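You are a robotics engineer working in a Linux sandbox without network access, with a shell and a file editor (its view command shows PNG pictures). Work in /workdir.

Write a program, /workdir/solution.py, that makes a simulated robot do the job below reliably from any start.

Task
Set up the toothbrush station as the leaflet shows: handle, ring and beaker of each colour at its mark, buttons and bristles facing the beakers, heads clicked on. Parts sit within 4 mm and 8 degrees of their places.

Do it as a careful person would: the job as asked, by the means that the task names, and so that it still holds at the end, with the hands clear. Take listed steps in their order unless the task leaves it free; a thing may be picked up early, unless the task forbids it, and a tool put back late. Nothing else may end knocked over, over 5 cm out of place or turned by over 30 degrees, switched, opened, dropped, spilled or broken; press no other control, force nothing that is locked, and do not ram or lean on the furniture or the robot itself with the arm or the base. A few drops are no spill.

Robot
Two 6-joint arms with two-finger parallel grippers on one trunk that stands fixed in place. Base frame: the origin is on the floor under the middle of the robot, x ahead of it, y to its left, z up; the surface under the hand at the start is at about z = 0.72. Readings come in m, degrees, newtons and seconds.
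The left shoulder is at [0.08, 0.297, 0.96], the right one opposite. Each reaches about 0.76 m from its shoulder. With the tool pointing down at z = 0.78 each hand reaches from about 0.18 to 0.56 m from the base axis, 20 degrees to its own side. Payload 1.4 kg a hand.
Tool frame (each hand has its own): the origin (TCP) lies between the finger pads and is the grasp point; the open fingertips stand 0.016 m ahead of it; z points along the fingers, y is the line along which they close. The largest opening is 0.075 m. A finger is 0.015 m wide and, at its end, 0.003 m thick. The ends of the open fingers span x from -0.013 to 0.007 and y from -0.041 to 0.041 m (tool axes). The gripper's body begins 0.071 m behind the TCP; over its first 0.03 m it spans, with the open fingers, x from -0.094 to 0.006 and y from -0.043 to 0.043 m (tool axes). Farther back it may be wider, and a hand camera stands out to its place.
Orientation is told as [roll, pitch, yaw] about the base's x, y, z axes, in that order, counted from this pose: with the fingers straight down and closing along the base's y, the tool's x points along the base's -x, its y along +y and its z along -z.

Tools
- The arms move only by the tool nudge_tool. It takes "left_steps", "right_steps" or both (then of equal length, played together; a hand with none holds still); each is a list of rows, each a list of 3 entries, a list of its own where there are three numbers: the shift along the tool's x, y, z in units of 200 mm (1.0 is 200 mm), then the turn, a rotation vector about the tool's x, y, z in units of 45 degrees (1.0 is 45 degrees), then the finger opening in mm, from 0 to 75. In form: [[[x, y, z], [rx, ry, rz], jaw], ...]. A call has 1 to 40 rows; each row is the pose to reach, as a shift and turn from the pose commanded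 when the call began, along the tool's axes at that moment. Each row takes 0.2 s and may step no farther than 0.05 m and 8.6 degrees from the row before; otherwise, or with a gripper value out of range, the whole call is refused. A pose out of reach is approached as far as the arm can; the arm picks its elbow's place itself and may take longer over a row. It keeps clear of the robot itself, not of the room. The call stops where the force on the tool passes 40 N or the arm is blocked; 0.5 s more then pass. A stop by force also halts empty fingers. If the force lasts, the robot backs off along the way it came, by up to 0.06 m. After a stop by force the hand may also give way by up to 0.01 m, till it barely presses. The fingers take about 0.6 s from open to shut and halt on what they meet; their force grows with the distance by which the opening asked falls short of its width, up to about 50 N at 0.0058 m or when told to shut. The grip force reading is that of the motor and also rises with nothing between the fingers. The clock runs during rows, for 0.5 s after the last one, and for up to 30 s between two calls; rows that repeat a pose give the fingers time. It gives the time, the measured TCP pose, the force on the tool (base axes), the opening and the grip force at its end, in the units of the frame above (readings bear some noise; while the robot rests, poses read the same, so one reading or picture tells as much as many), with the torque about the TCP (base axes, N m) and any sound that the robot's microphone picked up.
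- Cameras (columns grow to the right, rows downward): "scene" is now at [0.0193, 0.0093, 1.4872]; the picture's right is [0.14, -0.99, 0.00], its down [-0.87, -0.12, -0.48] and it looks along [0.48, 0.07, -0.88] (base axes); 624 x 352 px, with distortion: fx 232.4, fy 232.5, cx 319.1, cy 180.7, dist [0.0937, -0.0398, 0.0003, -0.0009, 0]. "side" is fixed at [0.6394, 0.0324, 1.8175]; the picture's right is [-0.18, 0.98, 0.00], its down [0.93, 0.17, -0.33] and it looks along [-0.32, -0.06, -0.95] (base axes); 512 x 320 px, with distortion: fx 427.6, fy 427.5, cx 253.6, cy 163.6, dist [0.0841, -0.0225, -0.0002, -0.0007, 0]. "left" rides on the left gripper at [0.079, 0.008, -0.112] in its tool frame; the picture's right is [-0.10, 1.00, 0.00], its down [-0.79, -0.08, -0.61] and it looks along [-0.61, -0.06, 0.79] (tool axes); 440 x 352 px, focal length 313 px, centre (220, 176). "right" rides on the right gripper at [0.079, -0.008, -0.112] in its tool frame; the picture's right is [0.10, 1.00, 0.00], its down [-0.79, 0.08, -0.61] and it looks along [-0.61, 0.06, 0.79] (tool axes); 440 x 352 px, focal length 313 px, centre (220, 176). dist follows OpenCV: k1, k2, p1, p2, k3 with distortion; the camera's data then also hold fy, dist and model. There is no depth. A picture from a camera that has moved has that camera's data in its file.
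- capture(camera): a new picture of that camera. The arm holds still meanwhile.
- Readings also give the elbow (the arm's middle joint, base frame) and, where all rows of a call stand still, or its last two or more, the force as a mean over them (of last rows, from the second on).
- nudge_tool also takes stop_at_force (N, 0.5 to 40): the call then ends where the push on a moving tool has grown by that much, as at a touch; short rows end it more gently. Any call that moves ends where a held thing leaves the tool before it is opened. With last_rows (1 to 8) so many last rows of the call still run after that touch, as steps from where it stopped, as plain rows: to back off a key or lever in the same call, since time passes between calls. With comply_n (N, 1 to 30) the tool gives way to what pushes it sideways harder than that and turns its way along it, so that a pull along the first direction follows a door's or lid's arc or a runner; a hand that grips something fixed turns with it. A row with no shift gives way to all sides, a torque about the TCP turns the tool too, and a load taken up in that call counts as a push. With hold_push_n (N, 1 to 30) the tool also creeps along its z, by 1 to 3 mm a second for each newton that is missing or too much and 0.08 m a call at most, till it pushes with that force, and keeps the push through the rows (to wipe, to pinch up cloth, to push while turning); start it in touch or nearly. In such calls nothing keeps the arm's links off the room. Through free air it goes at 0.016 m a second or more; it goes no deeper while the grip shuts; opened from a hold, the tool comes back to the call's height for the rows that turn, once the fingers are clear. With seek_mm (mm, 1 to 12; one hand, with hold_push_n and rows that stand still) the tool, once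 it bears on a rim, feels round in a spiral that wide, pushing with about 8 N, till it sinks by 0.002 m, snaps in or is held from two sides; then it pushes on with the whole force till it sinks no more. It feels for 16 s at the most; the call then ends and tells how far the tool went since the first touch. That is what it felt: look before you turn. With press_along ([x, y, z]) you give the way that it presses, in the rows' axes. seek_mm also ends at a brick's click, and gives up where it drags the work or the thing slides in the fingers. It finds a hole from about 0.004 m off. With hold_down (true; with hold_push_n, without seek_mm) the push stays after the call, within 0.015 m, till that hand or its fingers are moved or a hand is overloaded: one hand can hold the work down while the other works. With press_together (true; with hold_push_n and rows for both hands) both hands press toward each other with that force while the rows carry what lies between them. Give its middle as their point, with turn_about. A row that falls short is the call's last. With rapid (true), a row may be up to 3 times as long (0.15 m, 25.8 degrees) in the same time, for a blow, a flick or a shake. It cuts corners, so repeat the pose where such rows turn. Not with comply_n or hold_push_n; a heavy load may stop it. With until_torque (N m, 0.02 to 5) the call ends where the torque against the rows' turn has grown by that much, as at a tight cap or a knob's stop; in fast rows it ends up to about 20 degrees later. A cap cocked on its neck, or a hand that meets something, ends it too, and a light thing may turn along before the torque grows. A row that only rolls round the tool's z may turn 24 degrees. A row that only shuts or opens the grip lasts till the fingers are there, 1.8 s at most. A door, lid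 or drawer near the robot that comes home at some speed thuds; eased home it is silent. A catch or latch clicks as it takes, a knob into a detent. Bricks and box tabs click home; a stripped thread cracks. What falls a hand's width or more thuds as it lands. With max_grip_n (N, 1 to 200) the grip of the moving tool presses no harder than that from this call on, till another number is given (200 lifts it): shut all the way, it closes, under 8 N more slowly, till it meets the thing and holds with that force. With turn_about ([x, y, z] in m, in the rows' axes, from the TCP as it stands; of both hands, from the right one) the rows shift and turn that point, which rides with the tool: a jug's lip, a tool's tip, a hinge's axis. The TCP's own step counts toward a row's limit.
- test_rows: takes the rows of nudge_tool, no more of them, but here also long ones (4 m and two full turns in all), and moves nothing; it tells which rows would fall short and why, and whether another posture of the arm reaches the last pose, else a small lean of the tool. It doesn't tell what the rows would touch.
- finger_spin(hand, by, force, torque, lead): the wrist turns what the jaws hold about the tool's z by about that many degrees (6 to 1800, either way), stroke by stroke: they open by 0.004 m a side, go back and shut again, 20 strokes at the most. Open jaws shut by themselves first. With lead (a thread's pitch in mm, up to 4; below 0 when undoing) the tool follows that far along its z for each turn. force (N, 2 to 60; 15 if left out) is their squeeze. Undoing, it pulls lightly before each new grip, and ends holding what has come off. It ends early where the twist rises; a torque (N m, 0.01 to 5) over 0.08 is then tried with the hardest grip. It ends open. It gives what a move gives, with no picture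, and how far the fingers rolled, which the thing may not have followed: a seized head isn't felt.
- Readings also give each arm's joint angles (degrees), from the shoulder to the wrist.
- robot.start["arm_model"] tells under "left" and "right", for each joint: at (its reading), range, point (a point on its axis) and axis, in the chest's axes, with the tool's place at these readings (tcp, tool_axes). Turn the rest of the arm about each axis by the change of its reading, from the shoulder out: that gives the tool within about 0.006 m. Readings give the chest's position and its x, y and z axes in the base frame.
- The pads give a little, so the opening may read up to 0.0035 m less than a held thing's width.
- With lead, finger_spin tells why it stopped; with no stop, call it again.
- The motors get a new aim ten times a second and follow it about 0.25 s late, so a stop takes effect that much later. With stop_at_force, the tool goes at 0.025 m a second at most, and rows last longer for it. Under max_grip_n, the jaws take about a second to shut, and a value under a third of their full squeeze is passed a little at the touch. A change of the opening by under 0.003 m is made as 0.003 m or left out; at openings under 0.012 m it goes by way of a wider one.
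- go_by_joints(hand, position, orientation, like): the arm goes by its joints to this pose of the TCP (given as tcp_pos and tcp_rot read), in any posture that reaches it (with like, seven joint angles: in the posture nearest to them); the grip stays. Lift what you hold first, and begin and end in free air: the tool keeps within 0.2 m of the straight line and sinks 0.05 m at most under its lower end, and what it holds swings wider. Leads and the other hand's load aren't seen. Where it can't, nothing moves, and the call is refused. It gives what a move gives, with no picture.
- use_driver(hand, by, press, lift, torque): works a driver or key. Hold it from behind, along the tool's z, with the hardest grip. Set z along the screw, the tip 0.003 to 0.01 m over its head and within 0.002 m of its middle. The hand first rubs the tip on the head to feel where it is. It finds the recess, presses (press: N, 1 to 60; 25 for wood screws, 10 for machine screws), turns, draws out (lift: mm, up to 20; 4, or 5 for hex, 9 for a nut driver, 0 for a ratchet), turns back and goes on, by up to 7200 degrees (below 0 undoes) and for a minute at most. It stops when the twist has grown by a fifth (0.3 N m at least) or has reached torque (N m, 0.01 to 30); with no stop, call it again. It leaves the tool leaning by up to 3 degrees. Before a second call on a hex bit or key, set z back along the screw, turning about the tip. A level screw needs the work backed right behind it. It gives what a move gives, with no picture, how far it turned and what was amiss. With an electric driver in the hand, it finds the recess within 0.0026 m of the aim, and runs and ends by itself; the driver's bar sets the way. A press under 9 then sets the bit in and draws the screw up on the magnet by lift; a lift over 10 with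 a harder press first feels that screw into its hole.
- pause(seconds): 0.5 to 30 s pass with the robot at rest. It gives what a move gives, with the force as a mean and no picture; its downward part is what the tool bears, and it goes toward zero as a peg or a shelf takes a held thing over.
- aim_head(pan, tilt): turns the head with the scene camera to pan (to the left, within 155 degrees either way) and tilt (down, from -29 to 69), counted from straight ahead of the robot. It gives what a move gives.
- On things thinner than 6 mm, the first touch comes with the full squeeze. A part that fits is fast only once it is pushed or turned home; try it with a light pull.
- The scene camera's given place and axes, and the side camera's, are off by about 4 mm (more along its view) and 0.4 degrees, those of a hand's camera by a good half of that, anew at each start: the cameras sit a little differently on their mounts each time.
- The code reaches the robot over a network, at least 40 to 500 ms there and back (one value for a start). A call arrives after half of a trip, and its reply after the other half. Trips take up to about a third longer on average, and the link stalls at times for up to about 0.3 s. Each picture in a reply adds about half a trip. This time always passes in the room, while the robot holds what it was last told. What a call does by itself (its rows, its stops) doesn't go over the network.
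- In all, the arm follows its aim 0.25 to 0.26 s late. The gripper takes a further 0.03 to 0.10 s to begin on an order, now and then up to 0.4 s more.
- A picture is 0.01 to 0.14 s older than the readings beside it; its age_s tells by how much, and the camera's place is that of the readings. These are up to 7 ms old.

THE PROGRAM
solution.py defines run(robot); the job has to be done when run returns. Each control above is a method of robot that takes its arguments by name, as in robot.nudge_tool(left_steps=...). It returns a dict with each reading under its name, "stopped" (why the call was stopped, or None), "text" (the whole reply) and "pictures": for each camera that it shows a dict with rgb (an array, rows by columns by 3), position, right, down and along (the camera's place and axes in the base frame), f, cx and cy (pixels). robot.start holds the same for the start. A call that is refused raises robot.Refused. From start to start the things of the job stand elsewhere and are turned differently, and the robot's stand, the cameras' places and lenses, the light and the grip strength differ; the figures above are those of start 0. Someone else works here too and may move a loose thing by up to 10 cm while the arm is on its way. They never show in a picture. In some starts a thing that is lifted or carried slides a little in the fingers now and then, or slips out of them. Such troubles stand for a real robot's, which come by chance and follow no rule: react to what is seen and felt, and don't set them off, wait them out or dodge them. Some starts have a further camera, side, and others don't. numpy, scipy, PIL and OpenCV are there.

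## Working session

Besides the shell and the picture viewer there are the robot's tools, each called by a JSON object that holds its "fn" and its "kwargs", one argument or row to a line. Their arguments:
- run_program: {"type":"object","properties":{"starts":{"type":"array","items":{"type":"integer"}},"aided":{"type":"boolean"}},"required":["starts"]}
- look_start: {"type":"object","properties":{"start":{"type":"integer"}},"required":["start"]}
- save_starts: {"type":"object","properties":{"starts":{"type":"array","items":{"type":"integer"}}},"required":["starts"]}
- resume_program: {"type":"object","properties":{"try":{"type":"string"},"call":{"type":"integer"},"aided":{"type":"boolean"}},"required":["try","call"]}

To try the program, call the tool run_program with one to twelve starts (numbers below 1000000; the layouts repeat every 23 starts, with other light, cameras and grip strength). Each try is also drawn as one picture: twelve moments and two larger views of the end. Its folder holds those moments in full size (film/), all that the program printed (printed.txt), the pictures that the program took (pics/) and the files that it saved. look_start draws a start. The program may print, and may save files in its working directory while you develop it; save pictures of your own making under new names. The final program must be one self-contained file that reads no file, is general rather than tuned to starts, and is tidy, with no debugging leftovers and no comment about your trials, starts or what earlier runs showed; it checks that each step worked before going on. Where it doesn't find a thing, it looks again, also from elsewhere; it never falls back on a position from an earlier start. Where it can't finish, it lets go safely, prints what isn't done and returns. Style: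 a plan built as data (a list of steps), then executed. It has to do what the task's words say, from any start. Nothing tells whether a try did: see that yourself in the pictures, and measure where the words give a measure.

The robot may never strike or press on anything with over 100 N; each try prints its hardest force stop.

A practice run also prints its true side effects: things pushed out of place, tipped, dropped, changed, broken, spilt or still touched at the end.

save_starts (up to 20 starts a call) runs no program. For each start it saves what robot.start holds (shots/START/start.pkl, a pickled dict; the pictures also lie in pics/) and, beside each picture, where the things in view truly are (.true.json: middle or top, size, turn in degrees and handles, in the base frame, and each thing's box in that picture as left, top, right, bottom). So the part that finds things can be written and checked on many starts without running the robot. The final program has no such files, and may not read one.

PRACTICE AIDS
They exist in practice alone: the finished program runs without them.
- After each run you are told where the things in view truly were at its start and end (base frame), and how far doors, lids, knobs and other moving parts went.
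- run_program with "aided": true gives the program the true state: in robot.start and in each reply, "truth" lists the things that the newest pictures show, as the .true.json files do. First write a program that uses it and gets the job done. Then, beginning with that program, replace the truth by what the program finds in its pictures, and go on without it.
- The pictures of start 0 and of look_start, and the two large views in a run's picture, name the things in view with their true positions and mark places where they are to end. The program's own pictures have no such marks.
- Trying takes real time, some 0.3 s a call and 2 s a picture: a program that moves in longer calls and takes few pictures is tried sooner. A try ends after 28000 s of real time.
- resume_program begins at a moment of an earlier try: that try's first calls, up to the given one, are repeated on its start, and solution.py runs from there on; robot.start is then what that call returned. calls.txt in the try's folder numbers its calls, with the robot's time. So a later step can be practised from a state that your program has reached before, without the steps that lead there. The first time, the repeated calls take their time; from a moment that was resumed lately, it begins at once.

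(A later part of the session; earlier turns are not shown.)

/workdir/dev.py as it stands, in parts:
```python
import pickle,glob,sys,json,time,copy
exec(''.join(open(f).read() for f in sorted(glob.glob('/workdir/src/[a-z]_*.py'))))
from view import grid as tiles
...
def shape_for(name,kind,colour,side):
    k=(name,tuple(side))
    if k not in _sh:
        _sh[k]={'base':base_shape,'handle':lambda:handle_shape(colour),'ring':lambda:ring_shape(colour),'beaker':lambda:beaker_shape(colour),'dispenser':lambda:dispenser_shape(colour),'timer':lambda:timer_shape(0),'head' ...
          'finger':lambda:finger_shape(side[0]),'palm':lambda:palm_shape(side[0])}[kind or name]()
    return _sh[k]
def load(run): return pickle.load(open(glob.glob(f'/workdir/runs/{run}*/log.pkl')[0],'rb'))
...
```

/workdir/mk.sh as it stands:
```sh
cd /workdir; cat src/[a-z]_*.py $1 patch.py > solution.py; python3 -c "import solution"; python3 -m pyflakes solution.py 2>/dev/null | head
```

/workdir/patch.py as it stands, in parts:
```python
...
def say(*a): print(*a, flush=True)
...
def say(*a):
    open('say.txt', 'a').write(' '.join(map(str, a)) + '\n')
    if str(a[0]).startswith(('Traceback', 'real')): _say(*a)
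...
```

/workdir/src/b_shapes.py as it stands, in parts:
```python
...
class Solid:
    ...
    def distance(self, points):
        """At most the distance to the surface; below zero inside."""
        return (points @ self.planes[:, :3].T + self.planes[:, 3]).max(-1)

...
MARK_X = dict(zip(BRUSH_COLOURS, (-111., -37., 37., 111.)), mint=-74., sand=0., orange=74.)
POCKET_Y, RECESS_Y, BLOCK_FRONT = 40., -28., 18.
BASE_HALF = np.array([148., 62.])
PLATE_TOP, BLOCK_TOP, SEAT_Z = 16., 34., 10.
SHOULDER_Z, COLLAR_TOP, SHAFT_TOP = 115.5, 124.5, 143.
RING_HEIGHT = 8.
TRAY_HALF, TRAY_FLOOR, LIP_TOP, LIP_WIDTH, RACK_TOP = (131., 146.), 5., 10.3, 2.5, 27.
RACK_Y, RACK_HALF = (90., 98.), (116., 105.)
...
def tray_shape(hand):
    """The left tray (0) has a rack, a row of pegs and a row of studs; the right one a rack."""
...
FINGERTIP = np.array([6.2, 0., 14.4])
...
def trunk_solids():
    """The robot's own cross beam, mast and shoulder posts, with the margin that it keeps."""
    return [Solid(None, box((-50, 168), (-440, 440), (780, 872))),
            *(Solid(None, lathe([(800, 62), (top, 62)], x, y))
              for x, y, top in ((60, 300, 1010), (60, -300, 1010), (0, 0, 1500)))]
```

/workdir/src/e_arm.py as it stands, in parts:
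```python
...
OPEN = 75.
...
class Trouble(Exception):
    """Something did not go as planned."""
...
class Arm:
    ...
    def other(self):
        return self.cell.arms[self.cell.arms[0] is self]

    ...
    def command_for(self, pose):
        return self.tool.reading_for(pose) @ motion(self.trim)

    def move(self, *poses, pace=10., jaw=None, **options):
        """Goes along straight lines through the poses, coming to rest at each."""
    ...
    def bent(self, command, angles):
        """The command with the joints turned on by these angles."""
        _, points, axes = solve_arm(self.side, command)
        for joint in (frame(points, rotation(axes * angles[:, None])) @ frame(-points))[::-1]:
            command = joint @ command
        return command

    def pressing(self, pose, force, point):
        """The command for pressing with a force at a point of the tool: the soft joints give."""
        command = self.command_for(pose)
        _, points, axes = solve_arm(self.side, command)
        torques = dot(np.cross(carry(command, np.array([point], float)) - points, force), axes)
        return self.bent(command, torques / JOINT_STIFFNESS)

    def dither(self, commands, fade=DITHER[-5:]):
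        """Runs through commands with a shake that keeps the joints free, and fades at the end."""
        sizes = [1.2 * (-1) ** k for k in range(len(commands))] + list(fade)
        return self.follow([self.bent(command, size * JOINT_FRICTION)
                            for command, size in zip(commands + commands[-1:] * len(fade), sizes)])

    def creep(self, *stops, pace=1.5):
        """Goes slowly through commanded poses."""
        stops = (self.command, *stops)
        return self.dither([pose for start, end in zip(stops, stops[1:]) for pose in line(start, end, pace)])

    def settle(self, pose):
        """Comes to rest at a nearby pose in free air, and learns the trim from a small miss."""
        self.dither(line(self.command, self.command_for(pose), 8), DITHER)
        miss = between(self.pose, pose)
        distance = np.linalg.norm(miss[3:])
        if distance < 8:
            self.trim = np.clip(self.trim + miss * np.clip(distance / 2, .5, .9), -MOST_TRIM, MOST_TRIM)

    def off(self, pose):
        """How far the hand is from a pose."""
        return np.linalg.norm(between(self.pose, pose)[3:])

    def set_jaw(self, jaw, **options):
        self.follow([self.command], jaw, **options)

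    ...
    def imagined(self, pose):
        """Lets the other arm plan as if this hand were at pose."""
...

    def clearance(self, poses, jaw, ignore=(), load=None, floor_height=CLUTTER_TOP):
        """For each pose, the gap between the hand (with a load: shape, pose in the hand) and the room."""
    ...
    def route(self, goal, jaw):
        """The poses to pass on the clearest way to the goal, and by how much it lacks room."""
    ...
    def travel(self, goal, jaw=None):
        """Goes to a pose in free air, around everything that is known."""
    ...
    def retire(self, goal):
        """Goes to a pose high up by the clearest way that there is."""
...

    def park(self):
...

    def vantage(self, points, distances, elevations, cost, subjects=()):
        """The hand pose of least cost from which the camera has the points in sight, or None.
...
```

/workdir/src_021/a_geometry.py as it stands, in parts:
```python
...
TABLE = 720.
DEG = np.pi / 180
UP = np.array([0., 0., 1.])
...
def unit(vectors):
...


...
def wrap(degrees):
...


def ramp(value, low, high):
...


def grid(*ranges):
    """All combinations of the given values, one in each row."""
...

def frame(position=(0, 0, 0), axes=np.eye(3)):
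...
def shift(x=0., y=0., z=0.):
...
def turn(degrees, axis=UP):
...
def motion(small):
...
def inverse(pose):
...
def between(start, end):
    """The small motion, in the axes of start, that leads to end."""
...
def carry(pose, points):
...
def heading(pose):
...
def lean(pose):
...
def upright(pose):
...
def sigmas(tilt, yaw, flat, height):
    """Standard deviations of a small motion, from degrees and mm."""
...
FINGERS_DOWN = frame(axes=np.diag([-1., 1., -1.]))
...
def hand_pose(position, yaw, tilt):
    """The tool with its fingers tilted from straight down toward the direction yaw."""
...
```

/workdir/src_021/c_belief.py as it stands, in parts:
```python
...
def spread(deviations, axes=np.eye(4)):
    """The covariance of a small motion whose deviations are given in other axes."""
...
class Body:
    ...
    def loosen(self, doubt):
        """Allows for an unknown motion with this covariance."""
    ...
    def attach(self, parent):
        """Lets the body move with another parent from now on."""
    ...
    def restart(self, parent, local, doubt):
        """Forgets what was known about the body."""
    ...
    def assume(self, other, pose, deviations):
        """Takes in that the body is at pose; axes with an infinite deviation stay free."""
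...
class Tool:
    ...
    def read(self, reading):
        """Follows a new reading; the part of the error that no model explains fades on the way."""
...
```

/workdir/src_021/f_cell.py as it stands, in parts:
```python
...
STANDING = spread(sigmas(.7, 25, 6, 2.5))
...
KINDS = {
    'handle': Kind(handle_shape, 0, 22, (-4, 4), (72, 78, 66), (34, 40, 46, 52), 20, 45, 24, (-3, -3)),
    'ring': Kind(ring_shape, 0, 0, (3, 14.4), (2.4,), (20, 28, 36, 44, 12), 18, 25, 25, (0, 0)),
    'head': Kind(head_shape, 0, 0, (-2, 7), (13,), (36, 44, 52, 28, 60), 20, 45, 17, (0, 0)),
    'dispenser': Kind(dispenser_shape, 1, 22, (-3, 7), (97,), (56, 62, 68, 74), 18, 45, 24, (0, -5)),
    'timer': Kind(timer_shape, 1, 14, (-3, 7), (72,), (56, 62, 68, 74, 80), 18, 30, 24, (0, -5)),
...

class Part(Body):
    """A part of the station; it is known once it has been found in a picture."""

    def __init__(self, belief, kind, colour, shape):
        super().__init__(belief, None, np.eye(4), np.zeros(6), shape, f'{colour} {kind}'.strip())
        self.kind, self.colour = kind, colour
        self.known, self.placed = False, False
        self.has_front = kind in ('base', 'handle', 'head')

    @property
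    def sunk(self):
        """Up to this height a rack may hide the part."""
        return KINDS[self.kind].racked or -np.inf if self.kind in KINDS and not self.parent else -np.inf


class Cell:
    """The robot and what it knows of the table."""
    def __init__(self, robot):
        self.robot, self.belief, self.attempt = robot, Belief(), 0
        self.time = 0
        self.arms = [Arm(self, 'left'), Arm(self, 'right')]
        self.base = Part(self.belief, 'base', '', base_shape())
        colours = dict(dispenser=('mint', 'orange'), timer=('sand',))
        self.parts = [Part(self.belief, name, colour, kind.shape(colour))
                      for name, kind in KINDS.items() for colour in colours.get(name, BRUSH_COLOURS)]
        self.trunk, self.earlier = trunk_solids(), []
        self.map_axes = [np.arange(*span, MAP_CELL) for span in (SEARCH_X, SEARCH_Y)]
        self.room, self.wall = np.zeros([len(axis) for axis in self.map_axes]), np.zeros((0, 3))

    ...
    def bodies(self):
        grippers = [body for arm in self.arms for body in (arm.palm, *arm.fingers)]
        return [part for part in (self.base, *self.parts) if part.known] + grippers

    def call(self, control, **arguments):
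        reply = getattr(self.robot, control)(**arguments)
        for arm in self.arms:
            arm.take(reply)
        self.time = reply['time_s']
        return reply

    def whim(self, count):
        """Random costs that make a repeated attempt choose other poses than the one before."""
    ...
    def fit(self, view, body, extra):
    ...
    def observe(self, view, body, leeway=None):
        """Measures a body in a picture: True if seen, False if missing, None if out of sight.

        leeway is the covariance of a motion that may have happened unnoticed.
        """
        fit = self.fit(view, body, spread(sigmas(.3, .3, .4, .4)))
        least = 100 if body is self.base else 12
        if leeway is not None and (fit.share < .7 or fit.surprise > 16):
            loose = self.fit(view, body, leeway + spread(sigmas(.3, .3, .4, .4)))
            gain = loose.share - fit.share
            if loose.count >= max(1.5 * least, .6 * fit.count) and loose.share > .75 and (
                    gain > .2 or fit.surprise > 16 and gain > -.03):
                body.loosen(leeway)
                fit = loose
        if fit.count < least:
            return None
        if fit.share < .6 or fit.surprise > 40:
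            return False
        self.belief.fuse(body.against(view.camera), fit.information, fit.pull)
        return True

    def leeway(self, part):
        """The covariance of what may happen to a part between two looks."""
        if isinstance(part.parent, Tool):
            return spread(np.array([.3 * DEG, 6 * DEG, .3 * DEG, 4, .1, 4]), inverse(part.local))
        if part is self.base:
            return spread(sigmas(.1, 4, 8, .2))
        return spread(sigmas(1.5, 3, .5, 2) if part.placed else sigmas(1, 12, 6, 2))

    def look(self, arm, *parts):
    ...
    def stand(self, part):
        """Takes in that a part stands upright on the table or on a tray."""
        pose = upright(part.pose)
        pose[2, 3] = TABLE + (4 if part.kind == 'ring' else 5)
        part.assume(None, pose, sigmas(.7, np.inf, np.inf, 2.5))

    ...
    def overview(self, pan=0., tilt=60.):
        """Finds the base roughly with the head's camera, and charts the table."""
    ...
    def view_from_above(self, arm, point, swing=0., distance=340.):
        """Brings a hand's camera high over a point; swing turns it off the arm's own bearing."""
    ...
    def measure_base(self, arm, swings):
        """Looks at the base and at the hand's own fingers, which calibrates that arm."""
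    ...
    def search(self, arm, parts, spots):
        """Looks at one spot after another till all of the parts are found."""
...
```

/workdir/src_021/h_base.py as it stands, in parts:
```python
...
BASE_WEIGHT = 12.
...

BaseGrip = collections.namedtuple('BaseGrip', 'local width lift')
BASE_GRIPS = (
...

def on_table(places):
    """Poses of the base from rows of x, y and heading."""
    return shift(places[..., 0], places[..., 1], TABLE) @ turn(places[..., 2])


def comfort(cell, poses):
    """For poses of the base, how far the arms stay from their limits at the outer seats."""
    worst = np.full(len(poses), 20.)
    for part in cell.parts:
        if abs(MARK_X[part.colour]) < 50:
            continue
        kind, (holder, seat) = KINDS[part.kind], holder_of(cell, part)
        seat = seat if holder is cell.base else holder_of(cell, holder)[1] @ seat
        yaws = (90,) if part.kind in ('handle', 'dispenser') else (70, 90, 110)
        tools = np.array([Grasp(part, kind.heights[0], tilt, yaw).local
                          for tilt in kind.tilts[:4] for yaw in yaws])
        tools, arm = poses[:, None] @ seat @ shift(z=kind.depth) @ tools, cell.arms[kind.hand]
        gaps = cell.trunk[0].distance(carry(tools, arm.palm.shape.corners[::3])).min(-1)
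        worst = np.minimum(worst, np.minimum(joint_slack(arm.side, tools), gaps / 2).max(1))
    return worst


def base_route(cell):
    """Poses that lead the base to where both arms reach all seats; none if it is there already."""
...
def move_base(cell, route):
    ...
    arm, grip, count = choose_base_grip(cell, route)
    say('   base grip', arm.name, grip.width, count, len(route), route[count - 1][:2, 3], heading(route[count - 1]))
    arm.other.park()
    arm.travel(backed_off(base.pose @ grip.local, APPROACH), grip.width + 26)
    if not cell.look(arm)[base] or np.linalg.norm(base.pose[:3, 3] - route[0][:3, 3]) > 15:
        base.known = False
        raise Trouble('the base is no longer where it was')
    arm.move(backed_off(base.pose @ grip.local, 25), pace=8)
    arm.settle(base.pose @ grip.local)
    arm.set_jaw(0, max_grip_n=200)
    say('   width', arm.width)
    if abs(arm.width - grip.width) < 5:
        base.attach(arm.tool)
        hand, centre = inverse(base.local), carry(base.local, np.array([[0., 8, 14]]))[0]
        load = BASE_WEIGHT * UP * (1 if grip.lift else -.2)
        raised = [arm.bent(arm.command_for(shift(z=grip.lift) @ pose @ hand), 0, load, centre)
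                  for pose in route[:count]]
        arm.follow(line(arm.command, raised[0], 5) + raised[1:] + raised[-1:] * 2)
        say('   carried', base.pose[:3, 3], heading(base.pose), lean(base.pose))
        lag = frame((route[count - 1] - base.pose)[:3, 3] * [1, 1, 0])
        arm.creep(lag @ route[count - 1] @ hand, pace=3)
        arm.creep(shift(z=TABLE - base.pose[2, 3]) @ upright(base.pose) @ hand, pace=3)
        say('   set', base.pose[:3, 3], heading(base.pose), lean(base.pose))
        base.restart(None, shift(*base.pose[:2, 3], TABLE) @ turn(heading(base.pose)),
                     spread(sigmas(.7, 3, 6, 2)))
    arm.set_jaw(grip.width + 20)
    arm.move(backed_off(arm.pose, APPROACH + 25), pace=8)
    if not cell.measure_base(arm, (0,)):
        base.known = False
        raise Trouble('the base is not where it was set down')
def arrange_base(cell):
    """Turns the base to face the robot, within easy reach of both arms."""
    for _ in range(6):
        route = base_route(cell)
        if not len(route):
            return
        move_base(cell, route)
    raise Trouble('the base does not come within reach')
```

```bash
cd /workdir && cat > t21.py <<'EOF'
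from dev import *
import re
for run in('021_start0','021_start13','021_start7'):
    L=load(run); calls={c[0]:c for c in L['calls']}; cur=None; out={}
    last=None
    for l in open(f'runs/{run}/say.txt'):
        if l.startswith('== set in'): cur=l.split()[5]
        m=re.match(r' #(\d+) v',l)
        if m: last=int(m.group(1))
        if ('above' in l or 'miss' in l) and cur and not l.startswith('!'):
            n=max(k for k in calls if k<last); c=calls[n]; h=KINDS[cur].hand; nm=('left','right')[h]
            ax=Rotation.from_euler('xyz',c[3][nm+'_tcp_rot'],degrees=True).as_matrix(); P=frame(np.array(c[3][nm+'_tcp_pos'])*1000,ax)@FINGERS_DOWN
            w=between(P,c[4][h]); out.setdefault((cur,l.split()[0]),[]).append(np.r_[w[:3]/DEG,(c[4][h]-P)[:3,3]])
    for k,v in out.items(): print(run,k,np.median(v,0),np.max(np.abs(v),0))
EOF
python3 t21.py
```

```text
021_start0 ('handle', 'miss') [  0.04  -0.15  -0.03 -12.1    0.27  18.84] [ 0.16  0.34  0.11 12.63  0.42 19.41]
021_start0 ('handle', 'above') [-1.89  1.74  1.28  3.47 -2.36 -2.68] [2.38 2.98 1.8  5.03 3.53 8.92]
021_start0 ('ring', 'miss') [-0.14 -0.08 -0.06 -7.17  4.65 20.07] [ 0.45  0.17  0.15  9.79  8.91 20.97]
021_start0 ('ring', 'above') [-0.    0.24  0.07  0.2  -0.31  4.38] [0.61 0.38 0.2  1.52 3.23 5.27]
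021_start0 ('head', 'miss') [ -0.06  -0.16   0.03 -12.84   0.35  18.53] [ 0.13  0.25  0.07 13.02  4.46 19.01]
021_start0 ('head', 'above') [ 0.02 -0.05 -0.03  0.38 -0.03  3.53] [ 0.47  0.4   0.3   1.39  2.09 12.51]
021_start0 ('dispenser', 'miss') [ -0.01  -0.13  -0.09 -18.08   1.83  10.54] [ 0.03  0.16  0.11 18.7   8.29 10.56]
021_start0 ('dispenser', 'above') [-0.15  4.4  -0.03  7.7  -0.97  4.25] [0.19 4.43 0.08 7.78 0.99 4.4 ]
021_start0 ('timer', 'miss') [ -0.19  -0.18   0.02 -17.48   9.08  10.85] [ 0.26  0.24  0.19 18.16  9.61 11.31]
021_start0 ('beaker', 'miss') [-0.05  0.01  0.01 -5.7   4.01 17.21] [ 0.26  0.17  0.19 13.45 14.37 17.58]
021_start0 ('beaker', 'above') [-0.18 -0.15 -0.17  0.23  0.29  4.14] [0.25 0.19 0.24 0.96 1.15 4.89]
021_start13 ('handle', 'miss') [  0.03  -0.07   0.03 -12.91  -0.02  17.95] [ 0.18  0.22  0.13 17.05  0.63 18.44]
021_start13 ('handle', 'above') [-1.44  1.24  1.08  4.01 -2.48 -6.36] [2.29 2.85 2.34 7.31 3.98 9.21]
021_start13 ('ring', 'miss') [ 0.02  0.05  0.11 -8.27 10.77 16.86] [ 0.47  0.19  0.27 11.49 13.27 18.28]
021_start13 ('ring', 'above') [ 0.05 -0.02 -0.13 -0.61 -1.38  4.94] [ 0.23  0.53  0.41  2.17  2.01 10.33]
021_start13 ('head', 'miss') [ 0.06 -2.39  0.04  0.58  0.24 17.91] [ 0.34  2.56  0.29 12.94  4.69 18.2 ]
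021_start13 ('head', 'above') [-0.2   0.05  0.29  0.66  0.79  5.16] [ 0.49  9.86  1.45 26.44 14.59 64.92]
021_start13 ('dispenser', 'miss') [  0.03  -0.3    0.08 -17.73   0.36  11.85] [ 0.04  0.38  0.24 18.63  8.72 14.03]
021_start13 ('timer', 'miss') [  0.11  -0.17   0.08 -14.89 -12.18  12.46] [ 0.14  0.22  0.09 15.34 12.53 12.85]
021_start13 ('beaker', 'miss') [ -0.21   0.02   0.25 -10.15   9.2   18.68] [ 0.24  0.16  0.3  12.98 13.15 19.12]
021_start7 ('handle', 'miss') [  0.07  -0.1    0.14 -12.49   0.06  17.79] [ 0.17  0.16  0.24 16.48  1.34 18.88]
021_start7 ('handle', 'above') [-1.43  1.72  1.44  4.69 -2.99 -0.64] [2.37 3.42 2.3  5.91 4.56 8.58]
021_start7 ('ring', 'miss') [-0.01 -0.16 -0.03 -8.45  8.52 16.62] [ 0.26  0.24  0.32 21.51 12.08 20.81]
021_start7 ('ring', 'above') [ 0.15  0.47 -0.29 -1.57 -1.5   3.78] [ 0.69  1.07  1.15 19.25 10.37  7.31]
021_start7 ('head', 'miss') [  0.1   -0.19   0.15 -12.86  -0.03  17.59] [ 0.22  0.27  0.26 24.53  7.12 18.96]
021_start7 ('head', 'above') [ 0.13 -0.36  0.01 -0.47 -2.84  4.66] [ 0.56  2.72  0.52 12.57  6.05 18.57]
021_start7 ('dispenser', 'miss') [ -0.38   0.92  -0.16 -16.46   4.27   3.2 ] [ 0.49  1.03  0.41 17.17 12.92  3.61]
021_start7 ('dispenser', 'above') [-0.14  5.57 -0.09 10.67  2.38  0.32] [ 0.52  5.59  0.6  12.76  3.25  1.66]
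021_start7 ('timer', 'miss') [ -0.73   0.76   0.24 -13.02 -11.16   5.79] [ 0.99  0.82  0.5  14.03 11.83  6.85]
021_start7 ('beaker', 'miss') [ 0.11  0.78 -0.79 -9.03 14.38 13.41] [ 0.53  1.15  0.9  11.63 15.6  15.01]
021_start7 ('beaker', 'above') [-0.06  0.34 -0.51 -2.68  1.3   2.93] [0.46 0.62 0.63 3.43 3.78 4.58]
```

```bash
cd /workdir && python3 - <<'EOF'
def sub(f,a,b,n=1):
    s=open('src/'+f).read(); assert s.count(a)>=1,(f,a); open('src/'+f,'w').write(s.replace(a,b) if n==0 else s.replace(a,b,n))
s=open('src/f_cell.py').read()
a=s.index('\nKind = '); b=s.index('class Part(')
s=s[:a]+'''Grip = collections.namedtuple('Grip', 'width opening squeeze pad heights tilts')
Grip.__doc__ = """The point pad (tool x and z) takes the part's axis at one of the heights, with one
of the tilts. The fingers come opened by opening beyond the part's width."""

Kind = collections.namedtuple('Kind', 'shape hand racked clear rim lean grip')
Kind.__doc__ = """hand is 0 for the left and 1 for the right, and racked the height up to which a rack
hides the part. At clear over its seat it is free of its holder; at rim the tight fit begins, which
it enters tipped by lean (degrees toward x and y)."""

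KINDS = {
    'handle': Kind(handle_shape, 0, 22, 24, 24, (-4, -4),
                   Grip(23.6, 20, 45, (-4, 4), (72, 78, 66), (34, 40, 46, 52))),
    'ring': Kind(ring_shape, 0, 0, 27.5, 8, (0, 0),
                 Grip(18.2, 14, 25, (3, 14.4), (2.4,), (20, 28, 36, 44, 12))),
    'head': Kind(head_shape, 0, 0, 18.5, 17.5, (0, 0),
                 Grip(13.4, 20, 45, (-2, 7), (13,), (36, 44, 52, 28, 60))),
    'dispenser': Kind(dispenser_shape, 1, 22, 24, 24, (0, -5),
                      Grip(21.7, 18, 45, (-3, 7), (97,), (56, 62, 68, 74))),
    'timer': Kind(timer_shape, 1, 14, 24, 24, (0, -5),
                  Grip(25.3, 18, 30, (-3, 7), (72,), (56, 62, 68, 74, 80))),
    'beaker': Kind(beaker_shape, 1, 0, 6, 6, (0, 0),
                   Grip(52.3, 22, 25, (-5, 2), (58, 50), (40, 48, 32, 56, 24))),
}


'''+s[b:]
open('src/f_cell.py','w').write(s)
sub('f_cell.py','''        self.trunk, self.earlier = trunk_solids(), []
''','''        self.trays = [Part(self.belief, 'tray', arm.name, tray_shape(hand))
                      for hand, arm in enumerate(self.arms)]
        self.trunk, self.earlier, self.snaps = trunk_solids(), [], 0
''')
sub('f_cell.py','''        return [part for part in (self.base, *self.parts) if part.known] + grippers
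''','''        return [part for part in (self.base, *self.trays, *self.parts) if part.known] + grippers

    def cloud(self, ignore):
        """Points on everything that is known."""
        return np.concatenate([self.wall] + [carry(body.pose, body.shape.cloud)
                                             for body in self.bodies() if body not in ignore])
''')
sub('f_cell.py','''        self.time = reply['time_s']
''','''        self.time = reply['time_s']
        self.snaps += 'snap' in reply['text'] or 'click' in reply['text']
''')
sub('f_cell.py','''        least = 100 if body is self.base else 12
''','''        least = 100 if body in (self.base, *self.trays) else 12
        in_other_hand = isinstance(body.parent, Tool) and body.parent is not view.camera.parent
''')
sub('f_cell.py','''            if loose.count >= max(1.5 * least, .6 * fit.count) and loose.share > .75 and (
                    gain > .2 or fit.surprise > 16 and gain > -.03):
''','''            if (loose.count >= max(1.5 * least, 40 * in_other_hand, .6 * fit.count) and loose.share > .75
                    and loose.surprise < 20 and (gain > .2 or fit.surprise > 16 and gain > -.03)):
''')
sub('f_cell.py','''            return spread(np.array([.3 * DEG, 6 * DEG, .3 * DEG, 4, .1, 4]), inverse(part.local))
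        if part is self.base:
            return spread(sigmas(.1, 4, 8, .2))
        return spread(sigmas(1.5, 3, .5, 2) if part.placed else sigmas(1, 12, 6, 2))
''','''            return spread(sigmas(0, 0, 0, 4)) + spread(np.array([.3 * DEG, 6 * DEG, .3 * DEG, 2, .1, 2]),
                                                       inverse(part.local))
        if part in (self.base, *self.trays):
            return spread(sigmas(.1, 4, 8, .2))
        return spread(sigmas(1.5, .3, .3, 1) if part.placed else sigmas(1, 12, 6, 2))
''')
sub('f_cell.py','''        pose[2, 3] = TABLE + (4 if part.kind == 'ring' else 5)''','''        pose[2, 3] = TABLE + TRAY_FLOOR - (part.kind == 'ring')''')
s=open('src/f_cell.py').read()
s+='''
    def measure_tray(self, hand):
        """Places a tray by the parts in its rack, then measures it with all that lies on it."""
        arm, tray = self.arms[hand], self.trays[hand]
        parts = [part for part in self.parts if KINDS[part.kind].hand == hand]
        racked = [part.pose[:2, 3] for part in parts if part.kind in ('handle', 'dispenser')]
        tray.restart(None, shift(*np.mean(racked, 0), TABLE) @ turn(-90) @ shift(0, -RACK_Y[hand]),
                     spread(sigmas(.5, 2, 5, 2)))
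        tray.known = True
        if self.view_from_above(arm, carry(tray.pose, np.array([[0., -70, 0]]))[0]):
            tray.known = self.look(arm, tray, *parts)[tray] is not False
'''
open('src/f_cell.py','w').write(s)
EOF
cat > src/g_work.py <<'EOF'


# ---------------------------------------------------------------------------- picking

APPROACH = 45.


def holder_of(cell, part):
    """The body that takes a part, and the part's place on it."""
    if part.kind in ('ring', 'head'):
        return cell.part('handle', part.colour), shift(z=SHOULDER_Z if part.kind == 'ring' else COLLAR_TOP)
    return cell.base, shift(MARK_X[part.colour], RECESS_Y if part.kind == 'beaker' else POCKET_Y, SEAT_Z)


def seat_of(cell, part):
    holder, local = holder_of(cell, part)
    return holder.pose @ local


def backed_off(poses, distance):
    """Tool poses drawn back along the fingers."""
    return poses @ shift(z=-distance)


class Grasp:
    """A hand's pose on a part, and the turn about its axis with which the part is set in."""

    def __init__(self, part, height, tilt, yaw):
        grip = KINDS[part.kind].grip
        self.local = hand_pose((0, 0, height), yaw, tilt) @ shift(-grip.pad[0], 0, -grip.pad[1])
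        self.height, self.tilt, self.yaw, self.twist = height, tilt, yaw, 0.
        self.width, self.opening, self.origin = grip.width, min(grip.width + grip.opening, OPEN), None


def best_of(arm, paths, jaws, ignore, bonus):
    """Of paths (rows of tool poses), the index and the merit of the roomiest one within reach."""
    slack = arm.slack(paths).min(1)
    hope = np.minimum(slack / 2, 12) + bonus
    best = None, -np.inf
    for k in np.argsort(-hope):
        if slack[k] > 3 and hope[k] > best[1]:
            gap = arm.clearance(paths[k], jaws, ignore, floor_height=-np.inf).min()
            merit = hope[k] - 3 * max(0, 6 - gap) - .5 * max(0, 14 - gap)
            if gap > .5 and merit > best[1]:
                best = k, merit
    return best


def plan_grasp(cell, arm, part):
    """The grasp that leaves the most room both where the part stands and at its seat, or None."""
    kind, seat, start = KINDS[part.kind], seat_of(cell, part), upright(part.pose)
    holder = holder_of(cell, part)[0]
    yaws = {'handle': np.array([90.]), 'head': np.arange(50., 131, 10)}.get(part.kind, np.arange(0., 360, 10))
    whims, best = 3 * cell.whim(len(yaws)), (None, -np.inf)
    for rank, (height, tilt) in enumerate(itertools.product(kind.grip.heights, kind.grip.tilts)):
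        if 12 - rank * .7 < best[1]:
            break
        grasps = [Grasp(part, height, tilt, yaw) for yaw in yaws]
        tools, width, opening = np.array([grasp.local for grasp in grasps]), kind.grip.width, grasps[0].opening
        taking = start @ np.stack([backed_off(tools, APPROACH), backed_off(tools, 8), tools, tools, tools,
                                   shift(z=30) @ tools], 1)
        jaws = np.array([opening, opening, opening, (opening + width) / 2, width, width])
        setting = seat @ np.stack([tools, backed_off(tools, 25), shift(z=kind.clear + 8) @ tools], 1)
        in_hand = carry(inverse(tools[0]), part.shape.cloud)
        if min(solid.distance(in_hand).min() for solid in arm.palm.shape.solids) < 4:
            continue
        ignore = (part, holder, cell.part('ring', part.colour)) if holder is not cell.base else (part,)
        groups = [[k] for k in range(len(yaws))] if part.has_front else [list(range(len(yaws)))]
        for group in groups:
            take, first = best_of(arm, taking[group], jaws, (part,), whims[group])
            put, second = best_of(arm, setting[group], width + 6, ignore, -abs(wrap(yaws[group] - 90)) / 40)
            if take is not None and put is not None and min(first, second) - rank * .7 > best[1]:
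                grasp = grasps[group[take]]
                grasp.twist = yaws[group[put]] - grasp.yaw
                best = grasp, min(first, second) - rank * .7
    return best[0]


def come_close(cell, arm, part, local, jaw):
    """Brings the hand to a pose on a standing part, looking on the way; gives what it misses by."""
    stance, tray = upright(part.pose), cell.trays[:part.kind == 'ring']

    def goal():
        pose = part.pose if part.kind != 'ring' else upright(part.pose)
        return (pose if part.has_front else pose @ turn(heading(stance) - heading(pose))) @ local

    arm.travel(backed_off(goal(), APPROACH), jaw)
    if not cell.look(arm, *tray, part)[part] or np.linalg.norm(part.pose[:3, 3] - stance[:3, 3]) > 12:
        part.known = False
        raise Trouble(f'the {part.name} is no longer where it was')
    if arm.clearance(goal()[None], jaw, (part,), floor_height=-np.inf)[0] < 0:
        raise Trouble(f'there is too little room at the {part.name}')
    arm.move(backed_off(goal(), 22), pace=8)
    arm.settle(goal())
    cell.look(arm, part)
    if arm.off(goal()) > 1.2:
        arm.settle(goal())
    return between(goal(), arm.pose)


def draw_out(cell, arm, ring):
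    """Draws a ring that is hemmed in to a free spot, with a corner of the shut fingers in its hole."""
    cloud = carry(inverse(upright(ring.pose)), cell.cloud((ring,)))
    cloud = cloud[abs(cloud[:, 2] - RING_HEIGHT) < RING_HEIGHT - 2, :2]
    ways = turn(np.arange(0, 360, 15))[:, :3, 0] * 24
    way = ways[np.argmax(sum(np.minimum(cdist(ways[:, :2] * share, cloud).min(1), 28 * share + 8)
                             for share in (.3, .6, 1)))]
    tools = hand_pose((0, 0, RING_HEIGHT - 1), np.arange(0., 360, 10), 32) @ frame(-FINGERTIP)
    paths = upright(ring.pose) @ np.stack([backed_off(tools, APPROACH), tools, frame(way) @ tools], 1)
    best = best_of(arm, paths, 0., (ring,), 3 * cell.whim(len(paths)))[0]
    if best is None:
        raise Trouble(f'there is no clear way to the {ring.name}')
    say('   draw out', best * 10, way)
    way = upright(ring.pose)[:3, :3] @ way
    come_close(cell, arm, ring, tools[best], 0.)
    start = shift(z=-3) @ arm.pose
    arm.creep(arm.pressing(start, -1.5 * UP, FINGERTIP),
              arm.pressing(frame(way) @ start, unit(way) - 1.5 * UP, FINGERTIP),
              arm.command_for(frame(way) @ start))
    ring.restart(None, frame(way) @ upright(ring.pose), STANDING)
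    arm.move(shift(z=12) @ arm.pose, backed_off(shift(z=12) @ arm.pose, APPROACH), pace=6)
    arm.set_jaw(OPEN)
    ring.known = bool(cell.look(arm, ring)[ring])
    if not ring.known:
        raise Trouble(f'the {ring.name} did not come along')


def pick(cell, arm, part):
    """Takes a part from where it stands."""
    if np.linalg.norm(arm.other.pose[:2, 3] - part.pose[:2, 3]) < 220:
        arm.other.park()
    with arm.other.imagined(arm.other.rest):
        kind, grasp = KINDS[part.kind], plan_grasp(cell, arm, part)
    if part.kind == 'ring' and (grasp is None or cell.attempt == 3):
        draw_out(cell, arm, part)
        grasp = plan_grasp(cell, arm, part)
    if grasp is None:
        raise Trouble(f'there is no clear grasp of the {part.name}')
    say('   grasp', grasp.height, grasp.tilt, grasp.yaw, grasp.twist)
    miss = come_close(cell, arm, part, grasp.local, grasp.opening)
    arm.set_jaw(0, max_grip_n=kind.grip.squeeze)
    say('   miss', miss[3:], 'width', round(arm.width, 1), grasp.width)
    if abs(arm.width - grasp.width) > 4:
        arm.set_jaw(grasp.opening)
        arm.move(backed_off(arm.pose, APPROACH))
        part.known = False
        raise Trouble(f'the fingers missed the {part.name}')
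    in_hand = inverse(grasp.local @ motion(miss * [0, 1, 0, 1, 0, 1]))
    part.restart(arm.tool, in_hand, spread(np.array([.5 * DEG, 1.5 * DEG, .5 * DEG, .8, .2, .8]),
                                           inverse(in_hand)) + spread(sigmas(0, 1.5, 0, 0)))
    arm.held, arm.grasp, grasp.origin, part.placed = part, grasp, arm.pose, False
    arm.move(shift(z=36 if kind.racked else 30) @ arm.pose, pace=6)
    cell.look(arm, part)


# ---------------------------------------------------------------------------- placing

FEELING_OFFSETS = np.array([(0, 0), (0, -1.3), (0, 1.3), (1.3, 0), (-1.3, 0), (0, -2.6), (1.3, -1.5),
                            (-1.3, -1.5), (1.3, 1.5), (-1.3, 1.5), (0, 2.6)])
SNAP_FORCES = (16, 21, 26)
SNAP_COURSE = np.r_[np.linspace(.2, 1, 16), np.ones(6), np.linspace(.9, .05, 10)]
PLACE_TOLERANCE, TURN_TOLERANCE = 4., 8.


def is_seated(cell, part):
    """If the part is estimated to sit at its place."""
    offset = inverse(seat_of(cell, part)) @ part.pose
    return (np.linalg.norm(offset[:3, 3]) < PLACE_TOLERANCE and lean(offset) < TURN_TOLERANCE
            and not (part.has_front and abs(heading(offset)) > TURN_TOLERANCE))


def watch(cell, carrier, goal, point, subjects):
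    """Sets the other hand's camera where it sees a point from the side, with the carrier at goal.

    Gives the arm that is to watch: the carrier itself if the other finds no place.
    """
    observer = carrier.other
    facing = heading(goal @ FINGERS_DOWN)
    points = point + grid((-8, 8), (-8, 8), (2, 14))
    with carrier.imagined(goal):
        pose = observer.vantage(points, (190, 220, 260, 300, 350, 400), (12, 20, 28, 36, 45),
                                lambda bearing, far, elevation: abs(abs(wrap(bearing - facing)) - 70) / 25
                                + far / 60 + abs(elevation - 28) / 25, subjects)
    if pose is None:
        observer.park()
        return carrier
    observer.travel(pose, OPEN)
    return observer


class Placing:
    """Sets the held part into its seat, watched by the other hand."""

    def __init__(self, cell, arm):
        self.cell, self.arm, self.part, self.observer = cell, arm, arm.held, arm
        self.kind, self.holder = KINDS[self.part.kind], holder_of(cell, self.part)[0]
        self.handles = [part for part in cell.parts if part.kind == 'handle' and part.placed]
        self.facing = heading(seat_of(cell, self.part) @ turn(arm.grasp.twist) @ arm.grasp.local
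                              @ FINGERS_DOWN)
        self.low_side = unit(np.array(self.kind.lean, float))

    @property
    def rise(self):
        """Where the part's foot is, seen from its seat."""
        return (inverse(seat_of(self.cell, self.part)) @ self.part.pose)[:3, 3]

    def goal(self, height, offset=(0, 0), leaning=0.):
        """The hand's pose with the part so high over its seat."""
        pose, hand = seat_of(self.cell, self.part) @ shift(*offset, height), inverse(self.part.local)
        spin = 0 if self.part.has_front else self.facing - heading(pose @ hand @ FINGERS_DOWN)
        return pose @ turn(leaning, np.cross(UP, (*self.kind.lean, 0))) @ turn(spin) @ hand

    def command(self, height, offset=(0, 0), leaning=0., down=0., aside=0.):
        """The command for that pose, with the foot pressing down and toward its low side."""
        force = seat_of(self.cell, self.part)[:3, :3] @ np.r_[aside * self.low_side, -down]
        return self.arm.pressing(self.goal(height, offset, leaning), force, self.part.local[:3, 3])

    def look(self, arm):
        return self.cell.look(arm, *self.handles, self.holder, self.part)

    def approach(self):
        """Brings the part over its seat, and has both cameras measure it there."""
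        cell, arm, clear = self.cell, self.arm, self.kind.clear
        self.observer = watch(cell, arm, self.goal(clear + 8),
                              carry(seat_of(cell, self.part), clear * UP[None])[0], (self.part, self.holder))
        looks = [self.look(self.observer)]
        station = [looks[0][body] for body in (cell.base, *self.handles)]
        if False in station and not any(station):
            cell.base.known = False
            raise Trouble('the base is no longer where it was')
        arm.travel(frame(-50 * turn(self.facing)[:3, 0] + 6 * UP) @ self.goal(clear + 8))
        looks.append(self.look(arm))
        arm.move(self.goal(clear + 11), pace=8)
        arm.settle(self.goal(clear + 6))
        looks.append(self.look(arm))
        if not any(seen[self.holder] for seen in looks):
            raise Trouble(f'the {self.holder.name} is not to be seen')

    def enter(self):
        """Feels for the opening, with the lower edge of the foot first where the fit is tight."""
        arm, rim, low_side = self.arm, self.kind.rim, self.low_side
        if rim < self.kind.clear - 5:
            self.look(self.observer)
            arm.settle(self.goal(self.kind.clear + 3))
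            arm.creep(self.command(rim + 4), pace=2.5)
        for count, offset in enumerate(FEELING_OFFSETS):
            above = rim + 3 + 1.5 * low_side.any(), offset - 2.2 * low_side, 1
            arm.settle(self.goal(*above))
            if count % 4 == 0:
                self.look(self.observer)
            if np.linalg.norm(self.rise[:2] - above[1]) > .5:
                arm.settle(self.goal(*above))
            say('   above', self.rise, 'rot', between(seat_of(self.cell, self.part), self.part.pose)[:3] / DEG)
            if low_side.any():
                arm.creep(self.command(rim - 1, above[1], 1), self.command(rim - 1.5, above[1], 1, down=.7),
                          self.command(rim - 2, offset + low_side, 1, down=1, aside=1.8),
                          self.command(rim - 4, offset + low_side, .2, down=1.3, aside=.8), pace=2)
            else:
                arm.creep(self.command(rim - 8, offset))
            say('   peck', offset, '->', self.rise, arm.force)
            if self.rise[2] < rim - 2.8:
                return
        raise Trouble(f'the {self.part.name} does not go in')

    def lower(self):
        """Lowers the part till it bears on its seat."""
        self.arm.creep(self.command(-2), pace=2)
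        for force in (2, 4, 7):
            self.arm.creep(self.command(-1, down=force), pace=4)
            say('   push', force, self.rise, between(seat_of(self.cell, self.part), self.part.pose)[:3] / DEG, self.arm.force)
            if self.rise[2] < 2:
                break
        home = abs(self.rise[2] + 1) < 3.5
        self.arm.creep(self.command(max(self.rise[2], 0) - 1), pace=5)
        if not home:
            raise Trouble(f'the {self.part.name} does not go home')

    def snap_on(self):
        """Presses a head onto its shaft; tells if it snapped. Once on, it is not pulled back."""
        self.arm.creep(self.command(2))
        say('   down', self.rise, self.arm.force)
        if self.rise[2] < 6.5:
            raise Trouble(f'the {self.part.name} went past the shaft')
        snaps = self.cell.snaps
        for force in SNAP_FORCES:
            self.arm.dither([self.command(0, down=share * force) for share in SNAP_COURSE])
            say('   press', force, self.rise, self.arm.force)
            if self.cell.snaps > snaps:
                return True
        return False

    def release(self):
        """Lets go, and tells if a picture then shows the part out of its place."""
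        arm, part = self.arm, self.part
        arm.held, part.placed = None, True
        arm.set_jaw(arm.width + 7)
        part.attach(self.holder)
        part.loosen(spread(sigmas(1, 1, .6, 1.5)))
        arm.move(backed_off(arm.pose, APPROACH), pace=6)
        seen = self.look(self.observer)[part] or self.look(arm)[part]
        say('   left', self.rise, 'rot', between(seat_of(self.cell, part), part.pose)[:3] / DEG)
        astray = seen and not is_seated(self.cell, part)
        if part.kind == 'handle' and not astray:
            part.assume(self.holder, seat_of(self.cell, part), sigmas(1, 1, .4, .5))
        return astray


def place(cell, arm, part):
    placing = Placing(cell, arm)
    placing.approach()
    try:
        placing.enter()
        snapped = placing.snap_on() if part.kind == 'head' else placing.lower()
    except Trouble:
        if arm.held:
            arm.move(placing.goal(placing.kind.clear + 15), pace=4)
        raise
    astray = placing.release()
    if part.kind == 'head' and not snapped:
        print(f'Not done: the {part.name} did not snap on')
    elif astray and placing.holder is cell.base:
        part.attach(None)
        part.placed = False
        raise Trouble(f'the {part.name} does not sit in its place')
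EOF
python3 - <<'EOF'
def sub(f,a,b,n=1):
    s=open('/workdir/src/'+f).read(); assert s.count(a)>=1,(f,a); open('/workdir/src/'+f,'w').write(s.replace(a,b) if n==0 else s.replace(a,b,n))
s=open('/workdir/src/h_base.py').read()
a=s.index("BaseGrip = "); b=s.index('def on_table')
s=s[:a]+'''BLOCK_DEPTH = BASE_HALF[1] - BLOCK_FRONT

BaseGrip = collections.namedtuple('BaseGrip', 'local width lift borne point')
BaseGrip.__doc__ = """The hand lifts the base by lift or else draws it, and bears a share of its weight at a point."""
BASE_GRIPS = (
    [BaseGrip(hand_pose((0, POCKET_Y, 35), yaw, tilt), BLOCK_DEPTH, 12, 1., (0, 8, 14))
     for tilt in (10, 0, 22, -12, 34) for yaw in (0, 180)]
    + [BaseGrip(hand_pose((x, POCKET_Y, 22), yaw, tilt) @ frame(-FINGERTIP), BLOCK_DEPTH, 0, .3, (x, 20, 14))
       for x in (-60, 60, -120, 120) for tilt in (15, 35, 55) for yaw in (0, 180)]
    + [BaseGrip(hand_pose((x, RECESS_Y, SEAT_Z), yaw, tilt) @ frame(-FINGERTIP), 24, 0, -.2, (0, 8, 14))
       for x in (0, -74, 74) for tilt in (20, 35, 50) for yaw in (90, 270)])


'''+s[b:]
open('/workdir/src/h_base.py','w').write(s)
sub('h_base.py','''        tools = np.array([Grasp(part, kind.heights[0], tilt, yaw).local
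                          for tilt in kind.tilts[:4] for yaw in yaws])
        tools, arm = poses[:, None] @ seat @ shift(z=kind.depth) @ tools''','''        tools = np.array([Grasp(part, kind.grip.heights[0], tilt, yaw).local
                          for tilt in kind.grip.tilts[:4] for yaw in yaws])
        tools, arm = poses[:, None] @ seat @ shift(z=kind.clear) @ tools''')
sub('h_base.py','''    return worst


def base_route''','''    return worst - 12 * ramp(poses[:, 0, 3], 460, 560)


def base_route''')
sub('h_base.py','''"""For poses of the base, how far the arms stay from their limits at the outer seats."""''','''"""For poses of the base, how far the arms stay from their limits; far off they are softer."""''')
sub('h_base.py','''    arm.settle(base.pose @ grip.local)
''','''    for _ in range(2):
        arm.settle(base.pose @ grip.local)
''')
sub('h_base.py','''        hand, centre = inverse(base.local), carry(base.local, np.array([[0., 8, 14]]))[0]
        load = BASE_WEIGHT * UP * (1 if grip.lift else -.2)
        raised = [arm.bent(arm.command_for(shift(z=grip.lift) @ pose @ hand), 0, load, centre)
                  for pose in route[:count]]
''','''        hand, point = inverse(base.local), carry(base.local, np.array([grip.point], float))[0]
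        raised = [arm.pressing(shift(z=grip.lift) @ pose @ hand, grip.borne * BASE_WEIGHT * UP, point)
                  for pose in route[:count]]
''')
sub('h_base.py','''        arm.creep(lag @ route[count - 1] @ hand, pace=3)
        arm.creep(shift(z=TABLE - base.pose[2, 3]) @ upright(base.pose) @ hand, pace=3)''','''        arm.creep(arm.command_for(lag @ route[count - 1] @ hand), pace=3)
        arm.creep(arm.command_for(shift(z=TABLE - base.pose[2, 3]) @ upright(base.pose) @ hand), pace=3)''')
sub('h_base.py','for _ in range(6):','for _ in range(8):')
EOF
cat > src/i_plan.py <<'EOF'


# ---------------------------------------------------------------------------- the job

ATTEMPTS = 6
TRAY_SPOTS = ((500, 310), (350, 310), (600, 310), (400, 420), (400, 220), (520, 430), (520, 200),
              (290, 400), (290, 230))

Step = collections.namedtuple('Step', 'title action subjects')


def find_base(cell):
    """Finds the base with the head's camera, and measures it with the free hands' cameras."""
    for pan in (0, 20, -20):
        cell.overview(pan)
        seen = []
        for arm in cell.arms:
            if cell.base.known and not arm.held:
                seen.append(cell.measure_base(arm, (0, 45)))
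                arm.park()
        cell.base.known = any(seen)
        if cell.base.known:
            return
    raise Trouble('the base is not to be seen')


def tray_spots(cell, arm):
    return [(x, cell.base.pose[1, 3] + arm.side * y) for x, y in TRAY_SPOTS]


def find_parts(cell):
    """Looks over the trays on both sides of the base for all parts."""
    for hand, arm in enumerate(cell.arms):
        parts = [part for part in cell.parts if KINDS[part.kind].hand == hand]
        cell.search(arm, parts, tray_spots(cell, arm))
        if all(part.known for part in parts if part.kind in ('handle', 'dispenser')):
            cell.measure_tray(hand)
        arm.park()


def find_again(cell, arm, part):
    """Looks for a part round the place where it was last seen, then all over its tray."""
    spots = [part.pose[:2, 3] + offset for offset in ((0, 0), (-70, 0), (70, 0))]
    arm.other.park()
    if not cell.search(arm, [part], spots + tray_spots(cell, arm)):
        raise Trouble(f'the {part.name} is not to be seen')


def set_up_base(cell):
    if not cell.base.known:
        find_base(cell)
    if not any(part.placed for part in cell.parts):
        arrange_base(cell)


def install(cell, part):
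    """Brings a part to its seat, from whatever state an earlier attempt has left."""
    arm = cell.arms[KINDS[part.kind].hand]
    below = {'ring': 'handle', 'head': 'ring'}.get(part.kind)
    if below and not cell.part(below, part.colour).placed:
        raise Trouble(f'its {below} is not in place')
    if not cell.base.known:
        set_up_base(cell)
    if arm.held is not part:
        if not part.known:
            find_again(cell, arm, part)
        pick(cell, arm, part)
    place(cell, arm, part)


def put_back(arm):
    """Sets the held part down where it was taken from."""
    part, grasp = arm.held, arm.grasp
    arm.retire(shift(z=40) @ grasp.origin)
    arm.settle(shift(z=30) @ grasp.origin)
    arm.creep(arm.command_for(grasp.origin), pace=2)
    arm.held = None
    arm.set_jaw(grasp.opening)
    part.attach(None)
    arm.move(backed_off(arm.pose, APPROACH), pace=8)


def clear_hands(cell):
    for arm in cell.arms:
        arm.park()


def make_plan(cell):
    """The leaflet's steps: base, handles, rings, heads, dispensers and timer, beakers."""
    return [Step('find the base', find_base, ()),
            Step('find the parts', find_parts, ()),
            Step('turn the base to the front', set_up_base, ()),
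            *(Step(f'set in the {part.name}', install, (part,)) for part in cell.parts),
            Step('clear the hands', clear_hands, ())]


def carry_out(cell, step):
    """Tries a step several times, each time a little differently; gives what stood in the way."""
    for cell.attempt in range(ATTEMPTS):
        say('==', step.title, cell.attempt, f'{cell.time:.0f}s')
        try:
            step.action(cell, *step.subjects)
            return None
        except (Trouble, cell.robot.Refused) as trouble:
            reason = str(trouble)
            say('!', step.title, reason, f'#{cell.robot.n}')
    for arm in cell.arms:
        if arm.held:
            with contextlib.suppress(Trouble):
                put_back(arm)
    return reason


def run(robot):
    cell = Cell(robot)
    for step in make_plan(cell):
        reason = carry_out(cell, step)
        if reason:
            print(f'Not done: {step.title} ({reason})')
EOF
sed -i "s/'finger':lambda:finger_shape/'tray':lambda:tray_shape(int(colour=='right')),'finger':lambda:finger_shape/" dev.py
sh mk.sh
```

```text
(no output)
```

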